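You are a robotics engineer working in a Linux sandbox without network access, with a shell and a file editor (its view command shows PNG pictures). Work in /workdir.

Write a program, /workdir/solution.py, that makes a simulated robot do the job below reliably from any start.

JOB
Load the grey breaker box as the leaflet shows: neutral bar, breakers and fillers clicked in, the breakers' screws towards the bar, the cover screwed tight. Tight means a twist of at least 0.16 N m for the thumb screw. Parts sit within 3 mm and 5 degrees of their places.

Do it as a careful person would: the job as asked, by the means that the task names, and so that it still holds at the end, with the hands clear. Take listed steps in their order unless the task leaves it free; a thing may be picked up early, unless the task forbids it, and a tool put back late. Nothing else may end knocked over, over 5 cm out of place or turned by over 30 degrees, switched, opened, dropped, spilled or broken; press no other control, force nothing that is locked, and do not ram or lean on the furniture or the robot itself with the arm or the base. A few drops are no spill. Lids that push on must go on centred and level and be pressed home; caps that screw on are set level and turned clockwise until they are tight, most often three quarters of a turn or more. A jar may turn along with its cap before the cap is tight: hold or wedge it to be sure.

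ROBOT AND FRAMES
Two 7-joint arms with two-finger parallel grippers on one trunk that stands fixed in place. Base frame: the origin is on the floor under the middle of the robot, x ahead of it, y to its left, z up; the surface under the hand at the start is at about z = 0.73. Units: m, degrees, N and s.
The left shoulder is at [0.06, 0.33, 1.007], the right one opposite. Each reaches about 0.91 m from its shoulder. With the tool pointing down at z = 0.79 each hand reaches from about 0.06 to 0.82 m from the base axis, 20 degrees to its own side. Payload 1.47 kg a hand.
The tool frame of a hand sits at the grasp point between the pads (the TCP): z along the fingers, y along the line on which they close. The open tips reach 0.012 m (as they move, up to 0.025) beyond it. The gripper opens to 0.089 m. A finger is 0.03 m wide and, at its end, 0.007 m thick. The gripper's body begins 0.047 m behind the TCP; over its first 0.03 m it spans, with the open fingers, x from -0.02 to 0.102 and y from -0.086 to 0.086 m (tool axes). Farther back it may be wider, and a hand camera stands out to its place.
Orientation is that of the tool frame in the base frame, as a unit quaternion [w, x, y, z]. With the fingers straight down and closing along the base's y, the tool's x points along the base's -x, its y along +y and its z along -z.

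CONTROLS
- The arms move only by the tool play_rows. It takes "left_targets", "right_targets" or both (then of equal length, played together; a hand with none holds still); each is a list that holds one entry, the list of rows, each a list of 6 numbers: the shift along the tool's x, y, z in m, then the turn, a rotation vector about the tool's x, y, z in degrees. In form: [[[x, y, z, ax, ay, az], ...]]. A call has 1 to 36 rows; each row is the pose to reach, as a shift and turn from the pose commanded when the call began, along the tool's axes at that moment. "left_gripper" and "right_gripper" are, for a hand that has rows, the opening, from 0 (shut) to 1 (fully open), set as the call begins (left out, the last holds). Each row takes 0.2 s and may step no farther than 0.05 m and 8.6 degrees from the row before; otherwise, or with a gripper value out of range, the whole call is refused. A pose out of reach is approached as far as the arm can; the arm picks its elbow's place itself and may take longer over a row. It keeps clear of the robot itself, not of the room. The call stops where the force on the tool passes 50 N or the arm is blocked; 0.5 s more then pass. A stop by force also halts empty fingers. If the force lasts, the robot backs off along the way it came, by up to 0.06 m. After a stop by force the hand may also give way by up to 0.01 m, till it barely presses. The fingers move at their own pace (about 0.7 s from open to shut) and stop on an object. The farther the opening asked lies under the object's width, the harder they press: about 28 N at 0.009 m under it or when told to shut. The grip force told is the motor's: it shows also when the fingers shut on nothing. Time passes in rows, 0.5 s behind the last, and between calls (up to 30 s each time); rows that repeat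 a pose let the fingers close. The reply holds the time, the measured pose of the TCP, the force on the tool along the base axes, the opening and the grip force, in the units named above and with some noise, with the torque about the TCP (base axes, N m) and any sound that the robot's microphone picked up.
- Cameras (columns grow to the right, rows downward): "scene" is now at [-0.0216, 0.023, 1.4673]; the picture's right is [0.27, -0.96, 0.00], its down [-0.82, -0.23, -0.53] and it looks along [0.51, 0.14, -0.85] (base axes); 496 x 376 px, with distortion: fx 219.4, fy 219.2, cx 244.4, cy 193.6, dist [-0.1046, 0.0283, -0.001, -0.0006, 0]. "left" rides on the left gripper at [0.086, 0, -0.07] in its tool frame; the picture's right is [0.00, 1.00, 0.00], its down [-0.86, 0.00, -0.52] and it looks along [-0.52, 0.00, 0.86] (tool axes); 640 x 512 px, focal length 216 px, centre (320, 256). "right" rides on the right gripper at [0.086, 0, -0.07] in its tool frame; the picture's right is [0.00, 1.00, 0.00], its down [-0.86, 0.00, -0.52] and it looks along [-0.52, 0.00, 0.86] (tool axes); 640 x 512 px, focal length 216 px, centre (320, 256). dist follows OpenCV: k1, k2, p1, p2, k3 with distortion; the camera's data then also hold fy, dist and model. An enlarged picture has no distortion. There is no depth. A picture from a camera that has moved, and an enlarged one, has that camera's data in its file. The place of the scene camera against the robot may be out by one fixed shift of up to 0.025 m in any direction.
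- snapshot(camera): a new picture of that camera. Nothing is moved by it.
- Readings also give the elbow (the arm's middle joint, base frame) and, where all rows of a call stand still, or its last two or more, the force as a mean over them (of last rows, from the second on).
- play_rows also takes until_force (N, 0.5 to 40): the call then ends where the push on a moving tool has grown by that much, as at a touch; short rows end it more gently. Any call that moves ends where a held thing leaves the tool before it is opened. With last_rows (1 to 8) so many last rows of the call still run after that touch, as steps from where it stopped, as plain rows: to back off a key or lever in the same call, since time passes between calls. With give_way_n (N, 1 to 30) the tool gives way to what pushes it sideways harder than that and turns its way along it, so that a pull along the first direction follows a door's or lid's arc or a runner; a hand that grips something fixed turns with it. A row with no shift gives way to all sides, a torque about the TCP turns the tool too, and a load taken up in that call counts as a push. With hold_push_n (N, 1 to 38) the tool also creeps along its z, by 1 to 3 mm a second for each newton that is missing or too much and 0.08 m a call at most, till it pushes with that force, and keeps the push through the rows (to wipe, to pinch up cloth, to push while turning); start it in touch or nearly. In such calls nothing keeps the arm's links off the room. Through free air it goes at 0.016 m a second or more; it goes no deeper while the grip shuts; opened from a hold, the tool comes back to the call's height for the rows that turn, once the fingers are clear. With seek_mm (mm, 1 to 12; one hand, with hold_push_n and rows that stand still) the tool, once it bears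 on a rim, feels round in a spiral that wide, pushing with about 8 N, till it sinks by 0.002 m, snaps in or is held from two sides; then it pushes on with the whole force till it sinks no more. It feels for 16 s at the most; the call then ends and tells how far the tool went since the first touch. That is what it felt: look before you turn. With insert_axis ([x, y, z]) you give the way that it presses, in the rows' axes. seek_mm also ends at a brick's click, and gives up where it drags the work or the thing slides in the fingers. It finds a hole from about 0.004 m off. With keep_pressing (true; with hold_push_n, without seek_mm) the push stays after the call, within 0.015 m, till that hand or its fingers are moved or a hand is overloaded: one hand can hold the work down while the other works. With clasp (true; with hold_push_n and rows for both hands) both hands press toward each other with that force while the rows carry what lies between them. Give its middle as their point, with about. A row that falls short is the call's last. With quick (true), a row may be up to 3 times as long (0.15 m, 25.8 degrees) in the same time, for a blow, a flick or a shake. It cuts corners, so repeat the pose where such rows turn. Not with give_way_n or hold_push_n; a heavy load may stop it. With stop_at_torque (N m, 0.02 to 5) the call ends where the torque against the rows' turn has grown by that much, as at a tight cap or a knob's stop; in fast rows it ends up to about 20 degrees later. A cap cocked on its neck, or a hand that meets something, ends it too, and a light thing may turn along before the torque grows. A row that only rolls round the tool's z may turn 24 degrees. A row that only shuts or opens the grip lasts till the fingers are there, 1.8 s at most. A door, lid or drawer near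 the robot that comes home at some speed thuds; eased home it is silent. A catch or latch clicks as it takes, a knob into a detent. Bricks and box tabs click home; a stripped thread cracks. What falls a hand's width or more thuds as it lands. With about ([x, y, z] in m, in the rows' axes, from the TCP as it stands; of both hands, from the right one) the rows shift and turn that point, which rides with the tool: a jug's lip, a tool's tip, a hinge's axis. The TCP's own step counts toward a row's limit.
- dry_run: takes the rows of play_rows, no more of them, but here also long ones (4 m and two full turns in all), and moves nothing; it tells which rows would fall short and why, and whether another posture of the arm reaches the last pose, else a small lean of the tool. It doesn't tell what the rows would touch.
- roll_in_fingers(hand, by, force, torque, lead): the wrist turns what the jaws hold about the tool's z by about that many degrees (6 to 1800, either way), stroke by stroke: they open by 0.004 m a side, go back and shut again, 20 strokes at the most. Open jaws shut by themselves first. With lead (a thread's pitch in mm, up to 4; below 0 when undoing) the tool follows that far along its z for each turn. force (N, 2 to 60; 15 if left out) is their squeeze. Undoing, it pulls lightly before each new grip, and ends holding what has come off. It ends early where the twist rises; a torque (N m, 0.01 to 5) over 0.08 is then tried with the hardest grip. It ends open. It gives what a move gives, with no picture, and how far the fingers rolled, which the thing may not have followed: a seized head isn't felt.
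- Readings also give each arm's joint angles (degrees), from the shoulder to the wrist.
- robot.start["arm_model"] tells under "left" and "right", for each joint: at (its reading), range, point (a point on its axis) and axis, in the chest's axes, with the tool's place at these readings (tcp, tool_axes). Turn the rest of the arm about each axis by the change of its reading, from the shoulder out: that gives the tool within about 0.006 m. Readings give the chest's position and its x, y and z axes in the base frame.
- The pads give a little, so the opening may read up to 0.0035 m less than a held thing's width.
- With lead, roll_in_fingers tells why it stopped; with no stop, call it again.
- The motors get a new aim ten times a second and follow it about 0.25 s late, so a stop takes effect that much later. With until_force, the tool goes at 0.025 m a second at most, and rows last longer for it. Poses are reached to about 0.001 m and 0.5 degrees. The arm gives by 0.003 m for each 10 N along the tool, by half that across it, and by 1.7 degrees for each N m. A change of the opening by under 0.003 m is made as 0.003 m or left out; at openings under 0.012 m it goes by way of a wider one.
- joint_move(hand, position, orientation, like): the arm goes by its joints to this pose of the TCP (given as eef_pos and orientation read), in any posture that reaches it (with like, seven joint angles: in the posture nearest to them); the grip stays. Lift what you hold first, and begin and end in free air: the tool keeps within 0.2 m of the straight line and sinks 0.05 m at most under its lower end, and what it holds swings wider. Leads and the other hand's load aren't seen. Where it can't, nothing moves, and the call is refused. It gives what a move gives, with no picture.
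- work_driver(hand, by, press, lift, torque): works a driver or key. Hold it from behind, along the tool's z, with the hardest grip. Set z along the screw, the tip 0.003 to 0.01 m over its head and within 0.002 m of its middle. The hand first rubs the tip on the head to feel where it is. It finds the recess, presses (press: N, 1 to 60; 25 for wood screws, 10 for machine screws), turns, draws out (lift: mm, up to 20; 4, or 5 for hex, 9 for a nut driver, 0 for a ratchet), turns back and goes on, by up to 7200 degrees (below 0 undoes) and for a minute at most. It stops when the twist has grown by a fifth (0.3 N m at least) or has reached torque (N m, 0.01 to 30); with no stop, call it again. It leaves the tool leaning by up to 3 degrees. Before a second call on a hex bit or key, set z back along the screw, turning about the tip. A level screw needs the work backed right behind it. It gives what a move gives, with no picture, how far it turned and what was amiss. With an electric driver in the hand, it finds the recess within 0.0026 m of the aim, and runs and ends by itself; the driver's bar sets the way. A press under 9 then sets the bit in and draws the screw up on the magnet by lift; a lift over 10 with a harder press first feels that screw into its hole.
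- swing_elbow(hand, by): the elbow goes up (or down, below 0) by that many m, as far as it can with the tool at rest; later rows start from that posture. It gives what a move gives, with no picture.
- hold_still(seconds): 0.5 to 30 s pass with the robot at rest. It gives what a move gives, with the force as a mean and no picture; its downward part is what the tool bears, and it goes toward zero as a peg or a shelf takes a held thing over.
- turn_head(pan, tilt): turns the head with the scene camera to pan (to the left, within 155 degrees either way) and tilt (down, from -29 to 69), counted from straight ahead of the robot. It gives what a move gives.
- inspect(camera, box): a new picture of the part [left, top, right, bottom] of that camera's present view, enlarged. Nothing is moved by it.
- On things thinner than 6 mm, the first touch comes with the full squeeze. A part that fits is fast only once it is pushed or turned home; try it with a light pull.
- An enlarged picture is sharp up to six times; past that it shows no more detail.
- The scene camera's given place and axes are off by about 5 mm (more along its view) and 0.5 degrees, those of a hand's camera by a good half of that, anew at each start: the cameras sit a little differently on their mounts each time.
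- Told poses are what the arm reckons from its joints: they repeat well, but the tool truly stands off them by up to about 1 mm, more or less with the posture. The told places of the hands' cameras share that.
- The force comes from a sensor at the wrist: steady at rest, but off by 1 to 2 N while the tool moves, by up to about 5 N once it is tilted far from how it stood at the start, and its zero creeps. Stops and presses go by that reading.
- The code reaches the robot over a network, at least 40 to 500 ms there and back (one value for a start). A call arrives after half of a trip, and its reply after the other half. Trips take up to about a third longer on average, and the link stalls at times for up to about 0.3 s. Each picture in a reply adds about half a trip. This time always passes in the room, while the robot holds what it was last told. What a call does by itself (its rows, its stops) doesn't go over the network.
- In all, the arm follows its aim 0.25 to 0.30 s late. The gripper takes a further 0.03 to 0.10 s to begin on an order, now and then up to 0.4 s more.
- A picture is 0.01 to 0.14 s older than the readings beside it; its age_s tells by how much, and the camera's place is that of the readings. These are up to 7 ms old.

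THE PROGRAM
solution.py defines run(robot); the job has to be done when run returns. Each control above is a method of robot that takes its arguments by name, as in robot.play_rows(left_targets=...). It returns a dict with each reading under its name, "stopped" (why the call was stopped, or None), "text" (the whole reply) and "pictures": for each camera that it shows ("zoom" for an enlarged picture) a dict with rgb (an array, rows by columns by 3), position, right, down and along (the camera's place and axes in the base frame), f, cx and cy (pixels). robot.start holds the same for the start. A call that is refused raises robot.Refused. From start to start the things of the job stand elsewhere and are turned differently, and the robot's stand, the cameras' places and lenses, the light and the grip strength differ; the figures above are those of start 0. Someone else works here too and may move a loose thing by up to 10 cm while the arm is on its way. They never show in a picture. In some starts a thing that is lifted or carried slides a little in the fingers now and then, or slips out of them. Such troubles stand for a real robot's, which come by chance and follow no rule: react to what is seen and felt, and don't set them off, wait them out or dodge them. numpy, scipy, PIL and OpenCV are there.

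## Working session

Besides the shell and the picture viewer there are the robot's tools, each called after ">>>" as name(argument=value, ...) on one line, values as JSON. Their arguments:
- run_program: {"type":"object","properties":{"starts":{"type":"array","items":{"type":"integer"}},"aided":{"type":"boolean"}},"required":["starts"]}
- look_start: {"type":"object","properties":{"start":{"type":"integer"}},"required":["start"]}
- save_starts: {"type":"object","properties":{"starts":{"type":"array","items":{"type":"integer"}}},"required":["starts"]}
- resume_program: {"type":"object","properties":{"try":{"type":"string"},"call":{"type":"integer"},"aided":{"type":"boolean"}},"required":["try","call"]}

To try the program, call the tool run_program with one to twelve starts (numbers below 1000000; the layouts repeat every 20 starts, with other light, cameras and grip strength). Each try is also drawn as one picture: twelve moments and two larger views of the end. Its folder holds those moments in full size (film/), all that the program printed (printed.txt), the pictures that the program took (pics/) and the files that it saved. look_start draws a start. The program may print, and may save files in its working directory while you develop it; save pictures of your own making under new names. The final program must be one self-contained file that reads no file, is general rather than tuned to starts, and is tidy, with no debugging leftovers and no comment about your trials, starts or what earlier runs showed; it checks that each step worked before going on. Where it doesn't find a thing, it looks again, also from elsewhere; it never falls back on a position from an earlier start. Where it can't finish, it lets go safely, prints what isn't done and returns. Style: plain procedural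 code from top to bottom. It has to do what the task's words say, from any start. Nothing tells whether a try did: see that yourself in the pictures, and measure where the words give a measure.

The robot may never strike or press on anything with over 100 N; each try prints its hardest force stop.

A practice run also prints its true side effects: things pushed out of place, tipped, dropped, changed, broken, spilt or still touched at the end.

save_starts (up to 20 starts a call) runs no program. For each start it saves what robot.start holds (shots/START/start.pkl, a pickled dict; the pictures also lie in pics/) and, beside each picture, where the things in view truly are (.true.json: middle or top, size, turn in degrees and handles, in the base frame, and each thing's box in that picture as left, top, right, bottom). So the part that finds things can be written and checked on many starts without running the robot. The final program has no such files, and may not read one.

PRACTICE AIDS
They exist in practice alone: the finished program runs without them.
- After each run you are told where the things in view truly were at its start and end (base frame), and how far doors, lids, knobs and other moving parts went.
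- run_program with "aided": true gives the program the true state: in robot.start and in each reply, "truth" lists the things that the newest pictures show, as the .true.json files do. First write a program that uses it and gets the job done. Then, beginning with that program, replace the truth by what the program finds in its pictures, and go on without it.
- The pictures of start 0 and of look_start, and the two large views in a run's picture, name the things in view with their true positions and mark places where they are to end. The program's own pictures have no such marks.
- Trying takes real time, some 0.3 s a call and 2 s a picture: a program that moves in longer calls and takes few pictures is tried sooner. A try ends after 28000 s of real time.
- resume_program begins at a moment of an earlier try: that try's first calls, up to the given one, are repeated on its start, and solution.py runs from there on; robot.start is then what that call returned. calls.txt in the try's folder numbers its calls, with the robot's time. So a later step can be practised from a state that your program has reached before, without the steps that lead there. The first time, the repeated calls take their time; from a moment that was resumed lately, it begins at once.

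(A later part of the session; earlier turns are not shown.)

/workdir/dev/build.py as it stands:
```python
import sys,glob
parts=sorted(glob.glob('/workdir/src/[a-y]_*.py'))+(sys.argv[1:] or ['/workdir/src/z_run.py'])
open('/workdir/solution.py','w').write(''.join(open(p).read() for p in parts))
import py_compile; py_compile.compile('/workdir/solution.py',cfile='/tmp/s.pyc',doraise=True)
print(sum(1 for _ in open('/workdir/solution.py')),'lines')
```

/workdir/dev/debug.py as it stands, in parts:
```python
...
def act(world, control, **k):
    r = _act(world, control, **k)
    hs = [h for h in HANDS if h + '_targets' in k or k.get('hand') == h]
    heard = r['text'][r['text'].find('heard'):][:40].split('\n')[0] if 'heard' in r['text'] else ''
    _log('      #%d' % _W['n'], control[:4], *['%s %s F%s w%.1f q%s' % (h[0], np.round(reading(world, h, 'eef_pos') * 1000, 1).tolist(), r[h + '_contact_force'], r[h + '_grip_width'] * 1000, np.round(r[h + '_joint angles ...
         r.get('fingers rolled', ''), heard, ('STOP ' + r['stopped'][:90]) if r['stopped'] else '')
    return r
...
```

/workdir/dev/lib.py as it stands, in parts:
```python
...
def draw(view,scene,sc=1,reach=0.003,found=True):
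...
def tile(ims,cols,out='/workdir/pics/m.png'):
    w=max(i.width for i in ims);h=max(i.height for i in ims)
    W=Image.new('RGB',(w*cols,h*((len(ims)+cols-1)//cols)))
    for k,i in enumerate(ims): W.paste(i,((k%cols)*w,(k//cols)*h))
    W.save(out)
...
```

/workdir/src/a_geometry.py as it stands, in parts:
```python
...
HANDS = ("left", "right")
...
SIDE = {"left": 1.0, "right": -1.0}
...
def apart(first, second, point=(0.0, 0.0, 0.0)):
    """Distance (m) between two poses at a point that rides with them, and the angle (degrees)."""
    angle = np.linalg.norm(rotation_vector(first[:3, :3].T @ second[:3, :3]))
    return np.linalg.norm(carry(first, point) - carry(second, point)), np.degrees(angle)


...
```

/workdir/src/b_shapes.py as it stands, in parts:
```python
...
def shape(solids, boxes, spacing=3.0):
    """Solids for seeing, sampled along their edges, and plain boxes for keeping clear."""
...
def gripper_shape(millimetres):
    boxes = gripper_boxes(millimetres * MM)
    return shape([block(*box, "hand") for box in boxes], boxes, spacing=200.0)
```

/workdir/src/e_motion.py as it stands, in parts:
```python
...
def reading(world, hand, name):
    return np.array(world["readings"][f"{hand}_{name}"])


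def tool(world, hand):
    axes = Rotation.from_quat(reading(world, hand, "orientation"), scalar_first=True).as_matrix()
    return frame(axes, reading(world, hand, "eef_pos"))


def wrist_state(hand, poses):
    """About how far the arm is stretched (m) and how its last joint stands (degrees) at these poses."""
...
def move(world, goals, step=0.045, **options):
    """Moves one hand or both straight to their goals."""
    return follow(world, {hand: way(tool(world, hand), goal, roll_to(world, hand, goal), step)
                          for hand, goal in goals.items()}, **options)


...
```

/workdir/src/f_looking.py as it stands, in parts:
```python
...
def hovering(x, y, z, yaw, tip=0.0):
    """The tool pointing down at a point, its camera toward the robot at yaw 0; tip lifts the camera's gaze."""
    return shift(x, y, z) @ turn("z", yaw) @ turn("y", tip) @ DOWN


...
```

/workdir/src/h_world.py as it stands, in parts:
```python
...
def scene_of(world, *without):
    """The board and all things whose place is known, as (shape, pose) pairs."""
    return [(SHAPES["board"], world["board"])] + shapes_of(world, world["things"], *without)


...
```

```bash
cd /workdir; grep -v "      #" runs/015_start35/debug.txt | head -40 | cut -c1-200; echo; grep -v "      #" runs/015_start23/debug.txt | cut -c1-170 | head -150
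```

```text
   0.0 SURVEY
  37.6 PULL_HOUSING
  37.6 CLICK_IN bar
  37.6    plan bar loose 6.0 [('l', 51), ('r', 5)] 
  37.6 HOLD_OVER bar [269.1, 402.1, 747.0] [90.0, -0.0, -82.0]
  37.6 STUDY_BAR bar [269.1, 402.1, 747.0] [90.0, -0.0, -82.0]
  80.6     fit bar [18, 19] 0.83 [-0.3, -0.4, -1.2, 0.0, 0.0, 0.1] 
  80.6     way bar [-0.02, 0.0] 
  80.6     way bar [-0.02, 0.0] 
  80.6    plan bar loose inf [] 
  80.6 MAKE_WAY bar [268.9, 401.7, 745.8] [90.0, 0.0, -81.9] True 1
  80.6    plan bar loose inf [] 1
  80.6    plan bar loose inf [] 1
  80.6 SET_DOWN bar [268.9, 401.7, 745.8] [90.0, 0.0, -81.9] 1
  80.6    plan bar loose inf [] 
  80.6 MAKE_WAY bar [268.9, 401.7, 745.8] [90.0, 0.0, -81.9] False 2
  80.6    plan bar loose inf [] 1
  80.6    plan bar loose inf [] 1
  80.6 SET_DOWN bar [268.9, 401.7, 745.8] [90.0, 0.0, -81.9] 2
  80.6    plan bar loose inf [] 
  80.6 !!!! no way is found to bring the bar to its place
  80.6 CLICK_IN bar
  80.6    plan bar loose inf [] 
  80.6 HOLD_OVER bar [268.9, 401.7, 745.8] [90.0, 0.0, -81.9]
  80.6    plan bar loose inf [] 
  80.6 MAKE_WAY bar [268.9, 401.7, 745.8] [90.0, 0.0, -81.9] True 1
  80.6    plan bar loose inf [] 1
  80.6    plan bar loose inf [] 1
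  80.6 SET_DOWN bar [268.9, 401.7, 745.8] [90.0, 0.0, -81.9] 1
  80.6    plan bar loose inf [] 
  80.6 MAKE_WAY bar [268.9, 401.7, 745.8] [90.0, 0.0, -81.9] False 2
  80.6    plan bar loose inf [] 1
  80.6    plan bar loose inf [] 1
  80.6 SET_DOWN bar [268.9, 401.7, 745.8] [90.0, 0.0, -81.9] 2
  80.6    plan bar loose inf [] 
  80.6 !!!! no way is found to bring the bar to its place
  80.6 CLICK_IN bar
  80.6    plan bar loose inf [] 
  80.6 HOLD_OVER bar [268.9, 401.7, 745.8] [90.0, 0.0, -81.9]
  80.6    plan bar loose inf [] 

   0.0 SURVEY
  36.8 PULL_HOUSING
  36.8 CLICK_IN bar
  36.8    plan bar loose 3.4 [('l', 52), ('r', 5)] 
  36.8 HOLD_OVER bar [285.6, 563.8, 747.0] [90.0, 0.0, -72.5]
  36.8 STUDY_BAR bar [285.6, 563.8, 747.0] [90.0, 0.0, -72.5]
  68.7     dry left hand would fall short: row 13, 14, 15, 16, 17 (row 13: joint 2, 7 at its end (1 is at the shoulder); short by 0.003 m and 61.0 degrees; another postur
  68.7     dry left hand would fall short: row 13, 14, 15, 16, 17, 18 (row 13: joint 2, 7 at its end (1 is at the shoulder); short by 0.002 m and 64.0 degrees; another po
  68.7     dry left hand would fall short: row 14, 15, 16, 17, 18, 19 (row 14: joint 2, 7 at its end (1 is at the shoulder); short by 0.003 m and 52.0 degrees; another po
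  68.7     dry left hand would fall short: row 14, 15, 16, 17, 20 (row 14: the arm would meet the robot's body; short by 0.001 m and 51.0 degrees; another posture of the 
  68.7     dry left hand would fall short: row 15 (row 15: joint 2, 7 at its end (1 is at the shoulder); short by 0.007 m and 5.0 degrees; another posture of the arm reac
  68.7     dry left hand would fall short: row 16 (row 16: joint 2, 7 at its end (1 is at the shoulder); short by 0.038 m and 2.0 degrees; another posture of the arm reac
  68.7     dry left hand would fall short: row 17, 18 (row 17: joint 2, 7 at its end (1 is at the shoulder); short by 0.011 m and 0.0 degrees; another posture of the arm 
  68.7     dry left hand would fall short: row 19, 20 (row 19: joint 2, 7 at its end (1 is at the shoulder); short by 0.008 m and 0.0 degrees; another posture of the arm 
  68.7 !!!! the left hand finds no way to its goal
  68.7 CLICK_IN bar
  68.7    plan bar loose 3.4 [('l', 52), ('r', 5)] 
  68.7 HOLD_OVER bar [285.6, 563.8, 747.0] [90.0, 0.0, -72.5]
  68.7 STUDY_BAR bar [285.6, 563.8, 747.0] [90.0, 0.0, -72.5]
  79.2     fit bar [18, 19] 0.77 [-0.7, 0.3, -0.9, -0.0, 0.0, -0.1] 
  79.2     way bar [0.1, 0.0] 
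  79.2     way bar [0.1, 0.0] 
  79.2    plan bar loose 3.4 [('l', 52), ('r', 5)] 
  79.2 TAKE left bar [284.9, 564.0, 746.1] [90.0, -0.0, -72.6] 52
  85.0     fit bar [21] 0.77 [0.1, -0.1, 0.3, -0.0, 0.0, -0.0] 
  85.0     way bar [0.35] 
  95.8    plan bar left 2.5 [('l', 110), ('r', 5)] 
  95.8 HAND_OVER bar [285.4, 565.1, 830.7] [90.0, 0.5, -72.5] 5
 105.7     fit bar [22, 23] 0.75 [0.9, 1.5, 1.3, -0.1, -0.1, 0.2] 
 117.2    plan bar right 0.5 [('r', 110)] 
 124.9     fit bar [25] 0.72 [0.1, -1.0, 0.2, -1.7, 0.0, -0.1] 
 124.9     fit housing [24, 25] 0.72 [0.0, 0.3, 0.8, 0.0, 0.0, 0.1] 
 124.9    plan bar right 0.6 [('r', 110)] 
 124.9 LOWER_INTO bar [435.9, 38.9, 857.0] [-0.2, 1.7, 89.4]
 148.5 PRESS_HOME right bar [435.9, 40.4, 772.9] [0.0, -0.0, 89.5]
 159.2 CLICK_IN green
 159.2    plan green loose 4.4 [('l', 37), ('r', 8)] 
 159.2 HOLD_OVER green [334.9, 443.6, 767.1] [-172.5, -90.0, 170.6]
 159.2    plan green loose 4.4 [('l', 37), ('r', 8)] 
 159.2 TAKE left green [334.9, 443.6, 767.1] [-172.5, -90.0, 170.6] 37
 167.3     fit green [27] 0.71 [0.6, 0.4, 0.9, -0.0, -0.0, -0.1] 
 167.3     way green [0.09] 
 178.3    plan green left 4.4 [('l', 104), ('r', 8)] 
 178.3 HAND_OVER green [335.2, 443.5, 853.2] [89.0, -89.8, -91.0] 8
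 182.2 !!!! the green has slipped out of the left hand
 182.2 SEARCH
 202.1 CLICK_IN green
 202.1    plan green loose 5.6 [('l', 20), ('r', 8)] 
 202.1 HOLD_OVER green [360.9, 323.6, 767.1] [164.3, 90.0, 13.0]
 202.1    plan green loose 5.6 [('l', 20), ('r', 8)] 
 202.1 TAKE left green [360.9, 323.6, 767.1] [164.3, 90.0, 13.0] 20
 218.8     fit green [41] 0.55 [0.9, 1.3, 0.1, 0.0, -0.0, 0.6] 
 218.8     way green [0.0] 
 228.7    plan green left 3.5 [('l', 104), ('r', 8)] 
 228.7 HAND_OVER green [362.0, 325.9, 852.0] [-35.1, 89.8, 174.2] 8
 239.6     fit green [42, 43] 0.60 [-0.0, -1.1, 1.0, -0.6, 0.3, 0.4] 
 239.6     way green [0.0, -0.69] FLIPPED
 239.6    plan green left 4.1 [('l', 104), ('r', 8)] 
 239.6 HAND_OVER green [359.8, 50.0, 907.2] [0.1, -59.3, 90.2] 8
 252.7     fit green [44, 45] 0.75 [-0.1, 0.5, -0.1, 0.8, -0.3, -0.2] 
 252.7     way green [0.0, 0.37] 
 263.9    plan green right 0.5 [('r', 104)] 
 274.9 !!!! the right hand finds no way to its goal
 274.9 CLICK_IN green
 274.9 HOLD_OVER green [492.4, 134.7, 844.5] [-2.0, 5.9, -108.5]
 274.9    plan green right 7.7 [('r', 104), ('l', 17), ('r', 9)] 
 274.9 HAND_OVER green [492.4, 134.7, 844.5] [-2.0, 5.9, -108.5] 17
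 284.4     fit green [46, 47] 0.81 [0.5, 0.5, 1.5, 0.8, 0.1, 0.1] 
 284.4     way green [0.44, 0.36] 
 295.6    plan green left 5.0 [('l', 104), ('r', 9)] 
 295.6 HAND_OVER green [360.2, 50.4, 898.3] [0.1, 45.4, -89.9] 9
 308.0     fit green [48, 49] 0.87 [0.7, -1.0, 0.1, -0.3, 0.2, -0.5] 
 308.0     way green [0.52, 0.68] 
 320.8    plan green right 2.0 [('r', 104)] 
 329.4     fit green [51] 0.82 [0.5, -0.9, -0.1, -0.3, -0.3, 0.1] 
 329.4     way green [0.28] 
 329.4     fit housing [50, 51] 0.67 [0.7, -0.2, 0.1, -0.0, 0.0, -0.0] 
 329.4    plan green right 2.0 [('r', 104)] 
 329.4 LOWER_INTO green [504.8, 140.6, 841.3] [0.3, -0.3, -90.6]
 355.3 CLICK_IN red
 355.3    plan red loose 0.9 [('l', 9)] 
 355.3    plan red loose 5.3 [('r', 17), ('l', 9)] 
 355.3    plan red loose 0.9 [('l', 9)] 
 355.3 HOLD_OVER red [313.5, 76.4, 742.0] [-0.0, 0.0, -90.5]
 355.3    plan red loose 0.9 [('l', 9)] 
 355.3 TAKE left red [313.5, 76.4, 742.0] [-0.0, 0.0, -90.5] 9
 367.6     fit red [53] 0.89 [0.1, 0.2, 0.3, -0.0, -0.0, -0.1] 
 367.6     way red [0.7] 
 378.4    plan red left 0.9 [('l', 104)] 
 380.8     fit red [55] 0.93 [0.6, -0.0, 0.3, -0.1, -0.0, 0.1] 
 380.8     way red [0.22] 
 380.8     fit housing [54, 55] 0.63 [0.1, 0.1, 0.2, -0.1, 0.1, 0.0] 
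 380.8    plan red left 0.9 [('l', 104)] 
 380.8 LOWER_INTO red [505.1, 103.6, 839.2] [-0.1, -0.2, -90.0]
 403.2 CLICK_IN blue
 403.2    plan blue loose 4.9 [('r', 38), ('l', 9)] 
 403.2    plan blue loose 0.9 [('l', 9)] 
 403.2    plan blue loose 0.9 [('l', 9)] 
 403.2 HOLD_OVER blue [314.2, 136.4, 742.0] [-0.0, -0.0, -90.5]
 403.2    plan blue loose 0.9 [('l', 9)] 
 403.2 TAKE left blue [314.2, 136.4, 742.0] [-0.0, -0.0, -90.5] 9
 409.3     fit blue [57] 0.91 [0.2, 0.1, 0.3, -0.0, -0.0, -0.1] 
 409.3     way blue [0.7] 
 420.0    plan blue left 0.9 [('l', 104)] 
 422.8     fit blue [59] 0.92 [0.5, 0.1, 0.0, -0.4, 0.0, 0.1] 
 422.8     way blue [0.25] 
 422.8     fit housing [58, 59] 0.62 [0.4, 0.1, 0.2, -0.0, 0.1, -0.0] 
 422.8    plan blue left 0.8 [('l', 104)] 
 422.8 LOWER_INTO blue [505.1, 77.4, 839.1] [-0.1, -0.5, -90.1]
 446.0 CLICK_IN red
 446.0    plan red loose 0.9 [('l', 9)] 
 446.0    plan red loose 5.1 [('l', 16), ('r', 8)] 
 446.0 HOLD_OVER red [315.4, 256.4, 742.1] [0.0, 0.0, -90.5]
 446.0    plan red loose 0.9 [('l', 9)] 
 446.0 TAKE left red [315.4, 256.4, 742.1] [0.0, 0.0, -90.5] 9
 451.7     fit red [61] 0.90 [0.4, -3.4, 0.2, -0.0, -0.0, -4.5] 
 451.7     way red [0.7] 
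 462.4    plan red left 0.9 [('l', 104)] 
 465.5     fit red [63] 0.81 [0.3, -1.1, 2.4, 1.2, 0.0, -0.1] 
 465.5     way red [0.35] 
 465.5     fit housing [62, 63] 0.59 [0.4, -0.2, 0.2, -0.1, 0.1, -0.0] 
 465.5    plan red left 1.9 [('l', 104)] 
 465.5 LOWER_INTO red [504.8, 51.1, 842.2] [0.1, 1.0, -90.8]
 490.5 CLICK_IN red
 490.5    plan red loose 4.2 [('l', 16), ('r', 2)] 
 490.5 HOLD_OVER red [269.4, -146.7, 754.4] [-111.3, 90.0, 48.4]
 490.5    plan red loose 4.2 [('l', 16), ('r', 2)] 
 490.5 TAKE left red [269.4, -146.7, 754.4] [-111.3, 90.0, 48.4] 16
 496.6     fit red [65] 0.43 [0.9, -0.2, 0.6, 0.0, -0.0, 0.0] 
 496.6     way red [0.17] 
 506.3    plan red left 2.8 [('l', 104), ('r', 2)] 
 506.3 HAND_OVER red [270.6, -147.4, 840.1] [100.0, 89.9, -100.0] 2
 517.7     fit red [66, 67] 0.78 [0.4, -1.0, 0.3, -0.2, 0.0, 0.1] 
 517.7     way red [0.0, -0.7] FLIPPED
 517.7    plan red left 3.9 [('l', 104), ('r', 2)] 
 517.7 HAND_OVER red [361.3, 44.1, 895.1] [0.3, -45.1, 89.6] 2
 530.4     fit red [68, 69] 0.86 [-0.3, 0.6, -0.0, 0.1, -0.2, 0.0] 
 530.4     way red [0.0, 0.59] 
 542.8    plan red right 0.0 [('r', 104)] 
 554.4     fit red [71] 0.92 [0.0, -0.2, 1.2, -0.4, 0.1, 0.1] 
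 554.4     way red [0.35] 
 554.4     fit housing [70, 71] 0.64 [-0.2, 1.0, 0.6, 0.0, 0.1, -0.2] 
 554.4    plan red right 0.0 [('r', 104)] 
 554.4 LOWER_INTO red [504.0, 0.4, 840.8] [-0.5, -0.7, -90.6]
 577.9 CLICK_IN blue
 577.9    plan blue loose 4.9 [('r', 38), ('l', 9)] 
 577.9    plan blue loose 0.9 [('l', 9)] 
 577.9 HOLD_OVER blue [314.8, 196.5, 742.1] [-0.0, 0.0, -90.6]
 577.9    plan blue loose 0.9 [('l', 9)] 
 577.9 TAKE left blue [314.8, 196.5, 742.1] [-0.0, 0.0, -90.6] 9
```

View /workdir/runs/015_start23/film.png

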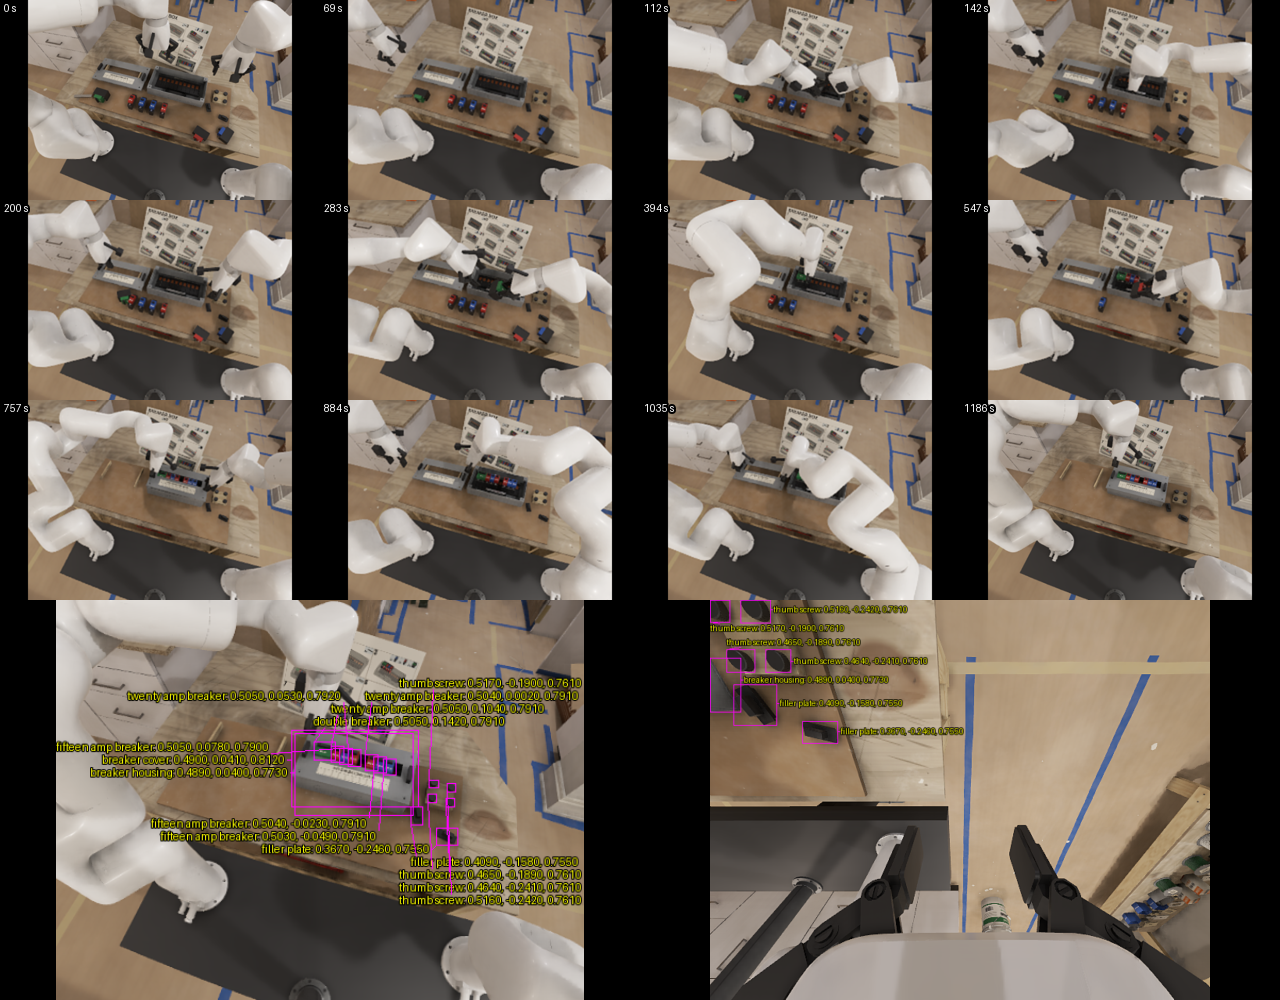

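```bash
cd /workdir; awk '$1>=124 && $1<=203' runs/015_start23/debug.txt | cut -c1-210 | head -70
```

```text
 124.9       #74 play r [435.8, 52.2, 886.6] F[-0.5, -0.1, -0.7] w10.0 q[168, -38, -110, 106, -40, 65, -17]   
 124.9     fit bar [25] 0.72 [0.1, -1.0, 0.2, -1.7, 0.0, -0.1] 
 124.9     fit housing [24, 25] 0.72 [0.0, 0.3, 0.8, 0.0, 0.0, 0.1] 
 124.9    plan bar right 0.6 [('r', 110)] 
 124.9 LOWER_INTO bar [435.9, 38.9, 857.0] [-0.2, 1.7, 89.4]
 126.8       #77 play r [436.4, 52.9, 883.6] F[-0.7, 0.0, -0.2] w10.0 q[166, -39, -110, 108, -40, 62, -17]   
 130.5       #78 play r [435.1, 52.5, 815.1] F[-0.5, -0.1, -0.4] w10.0 q[170, -44, -116, 111, -48, 56, -14]   
 131.9       #79 play r [436.0, 52.7, 814.1] F[-0.4, 0.0, -0.6] w10.0 q[170, -44, -116, 110, -48, 55, -14]   
 134.5       #80 play r [436.3, 52.8, 802.8] F[-1.0, -1.2, 0.5] w10.0 q[171, -46, -118, 110, -49, 55, -13]   STOP stopped in row 10 (right hand): the force on the tool changed by as much as was asked; the
 135.8       #81 play r [436.3, 52.9, 802.3] F[-1.5, -1.7, 3.8] w10.0 q[171, -46, -118, 110, -49, 55, -13]   
 137.0       #82 play r [436.3, 52.9, 802.3] F[-3.2, -4.7, 10.4] w10.0 q[171, -46, -118, 110, -49, 55, -13]   
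 138.2       #83 play r [436.4, 52.9, 802.2] F[-4.2, -6.5, 14.4] w10.0 q[171, -46, -118, 110, -49, 55, -13]   
 139.4       #84 play r [436.5, 52.9, 802.2] F[-6.0, -9.3, 20.6] w10.0 q[171, -46, -118, 110, -49, 55, -13]   
 140.6       #85 play r [436.5, 53.0, 802.2] F[-6.7, -11.3, 24.8] w10.0 q[171, -46, -118, 110, -49, 55, -13]   
 141.8       #86 play r [436.6, 53.0, 802.0] F[-7.9, -12.8, 28.4] w10.0 q[171, -46, -118, 110, -49, 55, -13]   
 143.1       #87 play r [436.5, 53.0, 801.9] F[-0.5, -1.6, 5.1] w10.0 q[171, -46, -118, 110, -49, 55, -13]   
 144.3       #88 play r [436.6, 53.1, 802.0] F[-1.1, -0.9, 2.1] w10.0 q[171, -46, -118, 110, -49, 55, -13]   
 145.5       #89 play r [436.5, 53.0, 802.3] F[-1.1, -0.3, 0.6] w10.0 q[171, -46, -117, 110, -49, 55, -13]   
 146.9       #90 play r [436.4, 53.0, 802.3] F[-0.9, -0.2, -0.4] w22.0 q[171, -46, -117, 110, -49, 55, -13]   
 148.5       #91 play r [436.4, 50.7, 881.7] F[-0.3, 0.0, -0.4] w22.0 q[165, -40, -108, 108, -42, 64, -17]   
 148.5 PRESS_HOME right bar [435.9, 40.4, 772.9] [0.0, -0.0, 89.5]
 149.9       #92 play r [436.4, 50.7, 881.8] F[-0.3, 0.0, -0.3] w0.0 q[165, -40, -108, 108, -42, 64, -17]   
 151.3       #93 play r [436.3, 39.7, 845.3] F[-0.6, 0.0, -0.8] w0.0 q[165, -41, -112, 111, -44, 58, -16]   
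 154.6       #94 play r [436.5, 39.5, 826.0] F[-0.2, -0.1, -0.7] w0.0 q[166, -43, -114, 112, -46, 57, -15]   
 157.6       #95 play r [435.8, 40.4, 813.5] F[-0.1, -0.3, -0.3] w0.0 q[167, -44, -115, 112, -48, 56, -14]  heard: snap STOP stopped in row 12 (right hand): the force on the tool changed by as much as was asked
 159.2       #96 play r [436.0, 39.7, 885.3] F[-0.4, -0.2, -0.8] w0.0 q[162, -39, -107, 109, -41, 63, -18]   
 159.2 CLICK_IN green
 159.2    plan green loose 4.4 [('l', 37), ('r', 8)] 
 159.2 HOLD_OVER green [334.9, 443.6, 767.1] [-172.5, -90.0, 170.6]
 159.2    plan green loose 4.4 [('l', 37), ('r', 8)] 
 159.2 TAKE left green [334.9, 443.6, 767.1] [-172.5, -90.0, 170.6] 37
 163.8       #98 play r [329.2, -500.3, 1000.1] F[-0.4, -0.1, -0.9] w0.0 q[43, -62, -51, 136, -43, 93, 11]   
 165.4       #99 play l [329.6, 499.4, 1001.4] F[0.2, -0.1, 0.0] w87.6 q[12, -39, -34, 139, -22, 76, -11]   
 167.3       #101 play l [320.0, 444.0, 883.3] F[0.0, -0.2, -0.2] w87.6 q[11, -37, -35, 159, -25, 56, -6]   
 167.3     fit green [27] 0.71 [0.6, 0.4, 0.9, -0.0, -0.0, -0.1] 
 167.3     way green [0.09] 
 168.4       #104 play l [319.5, 445.0, 884.5] F[0.2, -0.2, -0.4] w87.6 q[11, -38, -35, 159, -25, 56, -6]   
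 173.8       #105 play l [321.4, 445.0, 778.4] F[-0.1, 0.1, 0.1] w87.6 q[17, -14, -47, 165, -24, 27, -9]   
 175.1       #106 play l [320.7, 444.4, 778.4] F[-0.1, -0.1, -0.3] w87.6 q[17, -14, -46, 166, -25, 27, -8]   
 176.7       #107 play l [320.9, 444.4, 779.5] F[-0.3, -0.1, 1.7] w74.8 q[17, -15, -46, 166, -25, 27, -8]   
 178.3       #108 play l [320.2, 444.0, 864.2] F[-0.1, -0.3, -2.6] w74.8 q[12, -35, -38, 161, -27, 51, -4]   
 178.3    plan green left 4.4 [('l', 104), ('r', 8)] 
 178.3 HAND_OVER green [335.2, 443.5, 853.2] [89.0, -89.8, -91.0] 8
 180.1       #109 play r [329.4, -499.9, 1000.1] F[-0.5, -0.1, -0.6] w56.0 q[43, -62, -51, 136, -43, 93, 11]   
 182.2       #111 play l [337.4, 274.1, 883.5] F[0.1, -0.1, -0.2] w0.0 q[24, -35, -26, 162, 6, 49, 35]   STOP stopped in row 7 (left hand): the held thing left the tool; the commanded pose is now the 
 182.2 !!!! the green has slipped out of the left hand
 182.2 SEARCH
 184.7       #113 play l [329.8, 500.0, 999.8] F[0.0, 0.0, 0.1] w0.0 q[15, -41, -37, 139, -24, 76, -9]   
 188.5       #114 play l [322.3, 481.1, 949.8] F[0.0, 0.1, -0.1] w0.0 q[9, -53, -38, 156, -30, 61, -7] r [317.9, 41.0, 949.5] F[-0.1, -0.3, -0.4] w56.0 q[74, -7, -14, 129, -15, 52, 68]   
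 190.8       #117 play l [320.8, 301.0, 949.3] F[0.2, 0.0, -0.4] w0.0 q[22, -57, -13, 165, -15, 60, 20] r [316.9, -138.5, 951.9] F[0.1, -0.2, -0.6] w56.0 q[66, -39, -22, 153, -27, 58, 61]   
 193.2       #120 play l [318.8, 121.9, 949.7] F[-0.2, 0.1, -0.2] w0.0 q[34, -34, 9, 153, -4, 52, 44] r [314.2, -318.8, 949.6] F[-0.1, -0.3, -0.3] w56.0 q[45, -70, -34, 163, -39, 74, 37]   
 197.2       #123 play l [390.5, 200.3, 950.6] F[0.1, -0.1, -0.3] w0.0 q[51, -27, -31, 143, -8, 58, -64] r [385.2, -299.6, 949.4] F[0.0, -0.3, -0.5] w56.0 q[79, -68, -60, 142, -47, 84, -43]   
 199.6       #126 play l [391.5, 380.2, 949.4] F[0.3, 0.0, -0.3] w0.0 q[38, -36, -46, 143, -18, 65, -84] r [385.1, -119.6, 950.3] F[-0.3, 0.0, -0.8] w56.0 q[107, -50, -65, 136, -42, 69, -25]   
 202.1       #129 play l [392.8, 561.0, 950.1] F[0.0, -0.2, -0.2] w0.0 q[42, -29, -71, 126, -22, 69, -107] r [389.1, 61.0, 949.7] F[-0.2, -0.4, -0.7] w56.0 q[152, -34, -92, 114, -35, 62, -16]   
 202.1 CLICK_IN green
 202.1    plan green loose 5.6 [('l', 20), ('r', 8)] 
 202.1 HOLD_OVER green [360.9, 323.6, 767.1] [164.3, 90.0, 13.0]
 202.1    plan green loose 5.6 [('l', 20), ('r', 8)] 
 202.1 TAKE left green [360.9, 323.6, 767.1] [164.3, 90.0, 13.0] 20
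```

```bash
cd /workdir; grep -v "      #" runs/015_start23/debug.txt | awk '$1>=680' | cut -c1-250 | head -60
```

```text
 701.6 PUT_COVER_ON
 712.8     fit cover [82, 83] 0.86 [0.2, 0.4, -0.6, -0.0, -0.0, -0.0] 
 726.2     fit housing [84, 85] 0.80 [2.8, 0.3, -0.1, -0.0, -0.0, -1.1] 
 726.2     fit cover [84, 85] 0.69 [-1.6, 0.1, -0.4, 0.2, -0.3, -0.8] 
 775.4 !!!! the cover does not go on
 775.4 SEARCH
 801.1 PUT_COVER_ON
 817.3     fit cover [98, 99] 0.86 [-0.1, 0.6, -0.7, 0.0, -0.0, 0.0] 
 830.6     fit housing [100, 101] 0.73 [6.4, -0.3, -0.2, -0.0, 0.0, 0.1] 
 830.6     fit cover [100, 101] 0.68 [-1.4, -0.8, 0.4, -1.2, -0.6, -0.7] 
 879.6 !!!! the cover does not go on
 879.6 SEARCH
 905.7 PUT_COVER_ON
 925.1     fit cover [114, 115] 0.86 [-0.2, 0.2, -0.4, 0.0, -0.0, -0.0] 
 938.4     fit housing [116, 117] 0.62 [4.4, 1.1, -0.3, -0.0, 0.0, -1.7] 
 938.4     fit cover [116, 117] 0.69 [-1.3, 0.2, 0.3, -0.1, -0.6, -0.8] 
 986.9 !!!! the cover does not go on
 986.9 SEARCH
1013.0 PUT_COVER_ON
1029.2     fit cover [130, 131] 0.86 [-0.1, 0.3, -0.6, 0.0, -0.0, -0.1] 
1042.3     fit housing [132, 133] 0.60 [3.6, 0.9, -0.0, -0.0, -0.0, -1.7] 
1042.3     fit cover [132, 133] 0.70 [-1.6, 0.1, -0.2, 0.4, -0.5, -0.9] 
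1090.4 !!!! the cover does not go on
1090.4 SEARCH
1116.2 PUT_COVER_ON
1133.0     fit cover [146, 147] 0.84 [-0.1, 0.3, -0.6, -0.0, -0.0, -0.1] 
1146.3     fit housing [148, 149] 0.68 [-7.4, -0.9, 0.3, 0.0, -0.0, 3.3] 
1146.3     fit cover [148, 149] 0.70 [0.5, -0.5, 1.1, -0.0, -0.2, -0.1] 
1155.3 SCREW_IN (-146.5, 71.5)
1155.3    plan screw loose 3.0 [('l', 5)] 
1155.3    plan screw loose 3.5 [('l', 8)] 
1155.3    plan screw loose 3.6 [('l', 5)] 
1155.3    plan screw loose inf [] 
1155.3    plan screw loose 3.0 [('l', 5)] 
1155.3 HOLD_OVER screw [464.9, -189.2, 749.0] [0.0, -0.0, 56.7]
1155.3    plan screw loose 3.0 [('l', 5)] 
1155.3 TAKE left screw [464.9, -189.2, 749.0] [0.0, -0.0, 56.7] 5
1162.5     dry left hand would fall short: row 12, 13, 14, 15, 16, 17, 18, 19 (row 12: joint 1 at its end (1 is at the shoulder); short by 0.011 m and 3.0 degrees; another posture of the arm reaches the last pose)
1162.5     dry left hand would fall short: row 12, 13, 14, 15, 16, 17, 18, 19, 20 (row 12: joint 1 at its end (1 is at the shoulder); short by 0.013 m and 4.0 degrees; another posture of the arm reaches the last pose)
1162.5     dry left hand would fall short: row 13, 14, 15, 16, 17, 18, 19, 20, 21, 22 (row 13: joint 1 at its end (1 is at the shoulder); short by 0.02 m and 6.0 degrees; another posture of the arm reaches the last pose)
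1162.5     dry left hand would fall short: row 13, 14, 15, 16, 17, 18, 19, 20, 21, 22, 23, 24 (row 13: joint 1 at its end (1 is at the shoulder); short by 0.01 m and 3.0 degrees; another posture of the arm reaches the last pose)
1162.5 !!!! the left hand finds no way to its goal
1162.5 SCREW_IN (-146.5, 71.5)
1162.5    plan screw loose 3.1 [('l', 4)] 
1162.5    plan screw loose 3.5 [('l', 8)] 
1162.5    plan screw loose 3.6 [('l', 5)] 
1162.5    plan screw loose inf [] 
1162.5    plan screw loose 3.1 [('l', 4)] 
1162.5 HOLD_OVER screw [464.9, -189.2, 749.0] [0.0, -0.0, 56.7]
1162.5    plan screw loose 3.1 [('l', 4)] 
1162.5 TAKE left screw [464.9, -189.2, 749.0] [0.0, -0.0, 56.7] 4
1165.8     dry left hand would fall short: row 9, 10, 11, 12, 13, 14, 15 (row 9: joint 1 at its end (1 is at the shoulder); short by 0.011 m and 2.0 degrees; another posture of the arm reaches the last pose)
1165.8     dry left hand would fall short: row 9, 10, 11, 12, 13, 14, 15, 16 (row 9: joint 1 at its end (1 is at the shoulder); short by 0.013 m and 3.0 degrees; another posture of the arm reaches the last pose)
1165.8     dry left hand would fall short: row 10, 11, 12, 13, 14, 15, 16, 17, 18 (row 10: joint 1 at its end (1 is at the shoulder); short by 0.02 m and 5.0 degrees; another posture of the arm reaches the last pose)
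1165.8     dry left hand would fall short: row 11, 12, 13, 14, 15, 16, 17, 18, 19, 20 (row 11: joint 1 at its end (1 is at the shoulder); short by 0.032 m and 7.0 degrees; another posture of the arm reaches the last pose)
1165.8 !!!! the left hand finds no way to its goal
1165.8 SCREW_IN (-146.5, 71.5)
1165.8    plan screw loose 3.1 [('l', 3)] 
1165.8    plan screw loose 3.5 [('l', 8)] 
1165.8    plan screw loose 3.6 [('l', 5)] 
```

```bash
cd /workdir; python -c "
import pickle,numpy as np
s=pickle.load(open('shots/3/start.pkl','rb'))
m=s['arm_model']
for h in ('left','right'):
    print(h, m[h].keys() if isinstance(m[h],dict) else type(m[h]))
    for k,v in m[h].items():
        if isinstance(v,list) and isinstance(v[0],dict):
            for j in v: print('  ',j)
        else: print('  ',k,v)
print(m.keys())
"; awk '$1>=263 && $1<=275' runs/015_start23/debug.txt | cut -c1-210 | head; awk '$1>=36.8 && $1<=80' runs/015_start23/debug.txt | grep '#' | cut -c1-160
```

```text
left dict_keys(['at', 'range', 'point', 'axis', 'slides', 'tcp', 'tool_axes'])
   at [38.14, -18.68, -14.36, 116.05, -4.62, 82.06, -154.9]
   range [[-175.0, 175.0], [-116.0, 118.0], [-175.0, 175.0], [-3.0, 181.0], [-175.0, 175.0], [-95.0, 178.0], [-175.0, 175.0]]
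   point [[0.06, 0.33, 0.0], [0.06, 0.33, 0.0], [-0.0138, 0.388, 0.2776], [0.0321, 0.3684, 0.2939], [0.3515, 0.2254, 0.3234], [0.3515, 0.2254, 0.3234], [0.4204, 0.1931, 0.2264]]
   axis [[0.0, 0.0, -1.0], [0.6176, 0.7865, 0.0], [0.2519, -0.1978, -0.9473], [0.4135, 0.907, -0.0794], [-0.8967, 0.4208, 0.1373], [0.4249, 0.9052, 0.0004], [-0.0009, 0.0, 1.0]]
   slides [False, False, False, False, False, False, False]
   tcp [0.4205, 0.1931, 0.0766]
   tool_axes [[-1.0, 0.0008, -0.0009], [0.0008, 1.0, 0.0], [0.0009, 0.0, -1.0]]
right dict_keys(['at', 'range', 'point', 'axis', 'slides', 'tcp', 'tool_axes'])
   at [83.34, -17.32, -50.36, 117.18, -13.76, 74.51, -141.94]
   range [[-175.0, 175.0], [-116.0, 118.0], [-175.0, 175.0], [-3.0, 181.0], [-175.0, 175.0], [-95.0, 178.0], [-175.0, 175.0]]
   point [[0.06, -0.33, 0.0], [0.06, -0.33, 0.0], [0.0499, -0.4167, 0.2797], [0.0937, -0.3896, 0.2897], [0.3809, -0.1883, 0.2708], [0.3809, -0.1883, 0.2708], [0.4407, -0.1415, 0.1737]]
   axis [[0.0, 0.0, 1.0], [-0.9933, 0.1159, 0.0], [-0.0345, -0.2958, 0.9546], [-0.5485, 0.8041, 0.2293], [0.759, 0.5938, -0.2671], [-0.6162, 0.7876, 0.0001], [-0.0001, 0.0001, -1.0]]
   slides [False, False, False, False, False, False, False]
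   tcp [0.4407, -0.1415, 0.024]
   tool_axes [[-1.0, 0.0004, 0.0001], [0.0004, 1.0, 0.0001], [-0.0001, 0.0001, -1.0]]
dict_keys(['left', 'right'])
 263.9       #165 play l [360.0, 137.7, 967.9] F[0.1, -0.3, -0.4] w87.6 q[48, -35, -43, 157, 49, 50, 65]   
 263.9    plan green right 0.5 [('r', 104)] 
 268.4       #167 play l [328.8, 499.7, 999.4] F[0.1, 0.2, -0.1] w87.6 q[29, -49, -46, 138, -33, 82, 0]   
 272.2       #169 play r [440.2, 70.0, 925.3] F[0.0, -0.4, -0.7] w44.0 q[151, -26, -105, 122, -8, 32, 37]   
 274.9       #170 play r [490.5, 121.2, 915.4] F[-0.1, -0.5, -1.1] w44.0 q[175, -67, -93, 83, -65, 84, 6]   
 274.9 !!!! the right hand finds no way to its goal
 274.9 CLICK_IN green
 274.9 HOLD_OVER green [492.4, 134.7, 844.5] [-2.0, 5.9, -108.5]
 274.9    plan green right 7.7 [('r', 104), ('l', 17), ('r', 9)] 
 274.9 HAND_OVER green [492.4, 134.7, 844.5] [-2.0, 5.9, -108.5] 17
  36.8       #26 play l [390.2, 563.5, 949.5] F[0.2, 0.0, 0.0] w88.8 q[41, -29, -71, 127, -22, 69, -108] r [383.9, 63.7, 949.7] F[0.0, 0.1, -0.5] w88.8 q[152, -
  67.5       #30 play r [330.8, -500.3, 1002.3] F[-0.6, 0.4, -0.6] w88.8 q[46, -64, -51, 135, -45, 95, 13]   
  68.7       #31 play l [390.2, 563.2, 949.4] F[0.4, 0.1, 0.0] w88.8 q[41, -29, -71, 127, -22, 69, -108]   
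  70.7       #40 play l [390.2, 563.2, 949.4] F[0.3, 0.0, 0.1] w88.8 q[41, -29, -71, 127, -22, 69, -108]   
  73.2       #42 play l [277.7, 560.5, 880.2] F[0.3, 0.0, 0.0] w88.8 q[19, -50, -63, 151, -47, 66, -136]   
  76.4       #45 play l [277.2, 560.8, 879.7] F[-0.1, -0.2, -0.1] w88.8 q[4, -35, -51, 153, -32, 56, -62]   
  79.2       #46 play l [276.8, 561.7, 880.1] F[0.1, -0.1, -0.2] w88.8 q[-7, -30, -40, 154, -24, 52, -10]   
```

```bash
cd /workdir; cat >> dev/lib.py <<'E'
def load_log(run):
    V,marks,final=pickle.load(open(f'/workdir/runs/{run}/log.pkl','rb'))
    for v in V:
        v['jpg']=v['rgb']; v['rgb']=cv2.imdecode(v['rgb'],1); v['hands']=[(gripper_shape(round(w)),p) for w,p in v['hands']]
    return V,marks,final
def world_of(st):
    w=dict(st); w['things']=[dict(t) for t in st['things']]; w['housing'],w['cover']=w['things'][:2]; w['free holes']=st['free']; return w
E
cat > dev/v.py <<'E'
# v.py run id id ... [-n no overlay]: draws the views with what the program believed
exec(open('/workdir/dev/lib.py').read())
V,_,_=load_log(sys.argv[1]); ims=[]
for a in sys.argv[2:]:
    v=V[int(a.rstrip('n'))]; w=world_of(v['state'])
    v2=dict(v); sc=[] if a.endswith('n') or w['board'] is None else scene_of(w)[1:]
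    I=draw(v,sc,640/v['rgb'].shape[1]); I=Image.fromarray((255*(np.asarray(I)/255.)**0.8).astype(np.uint8)); ImageDraw.Draw(I).text((4,4),a+' '+v['hand'],fill=(255,255,0)); ims.append(I)
tile(ims,min(len(ims),2 if len(ims)<5 else 3))
E
python dev/v.py 015_start23 25n 84 85 149
```

```text
(no output)
```

View /workdir/pics/m.png

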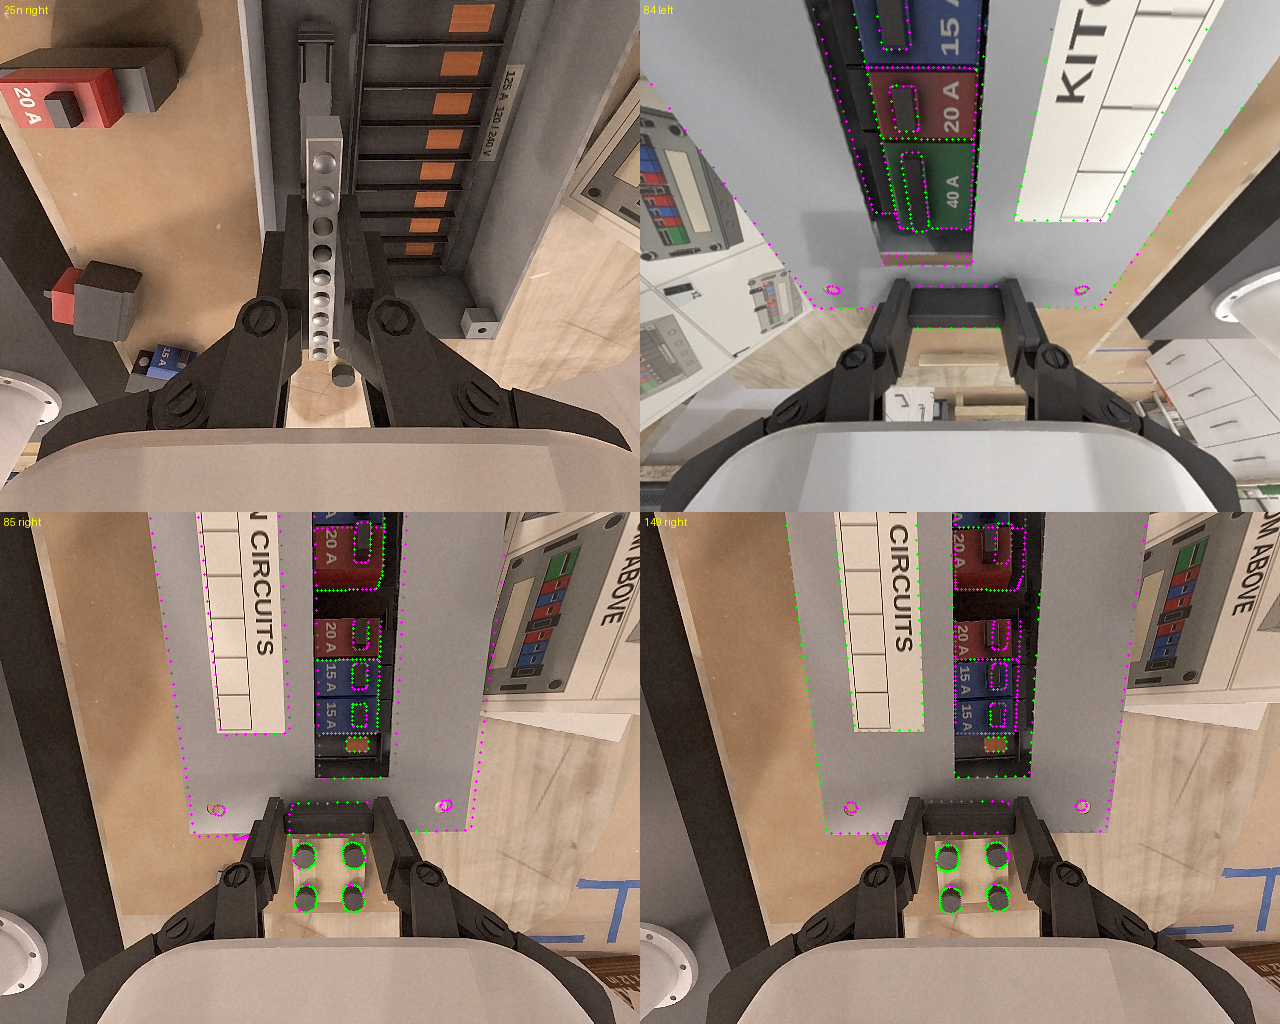

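```bash
cd /workdir; cat > dev/x5.py <<'E'

def run(robot):
    w={"robot":robot,"readings":dict(robot.start),"snaps":0}
    def say(tag,h,goal=None):
        print(tag,h[0],np.round(reading(w,h,'joint angles')).astype(int).tolist(),'el',np.round(reading(w,h,'elbow')*100).astype(int).tolist(),'' if goal is None else 'err %.0f %.0f'%(apart(tool(w,h),goal)[0]*1000,apart(tool(w,h),goal)[1]),'t%.0f'%w['readings']['clock'])
    P={h:hovering(0.33,SIDE[h]*0.5,1.0,180) for h in HANDS}
    move(w,P)
    for h in HANDS:
        s=SIDE[h]; say('park',h)
        for x,y,yaw in ((0.505,-0.14,90),(0.46,-0.19,270),(0.56,-0.19,180),(0.3,-0.1,270)):
            r=act(w,'swing_elbow',hand=h,by=0.3); say(' up',h,P[h])
            if x==0.505: print(r['text'][:200])
            g=hovering(x,s*y,0.96,yaw*s); move(w,{h:g}); say(' go %s %s %s'%(x,y,yaw),h,g); print('   model',np.round(wrist_state(h,g),3))
            act(w,'swing_elbow',hand=h,by=0.3); say(' up',h,g)
            move(w,{h:g}); say(' again',h,g)
            move(w,{h:P[h]}); say(' back',h,P[h])
E
python dev/build.py dev/x5.py
```

```text
1805 lines
```

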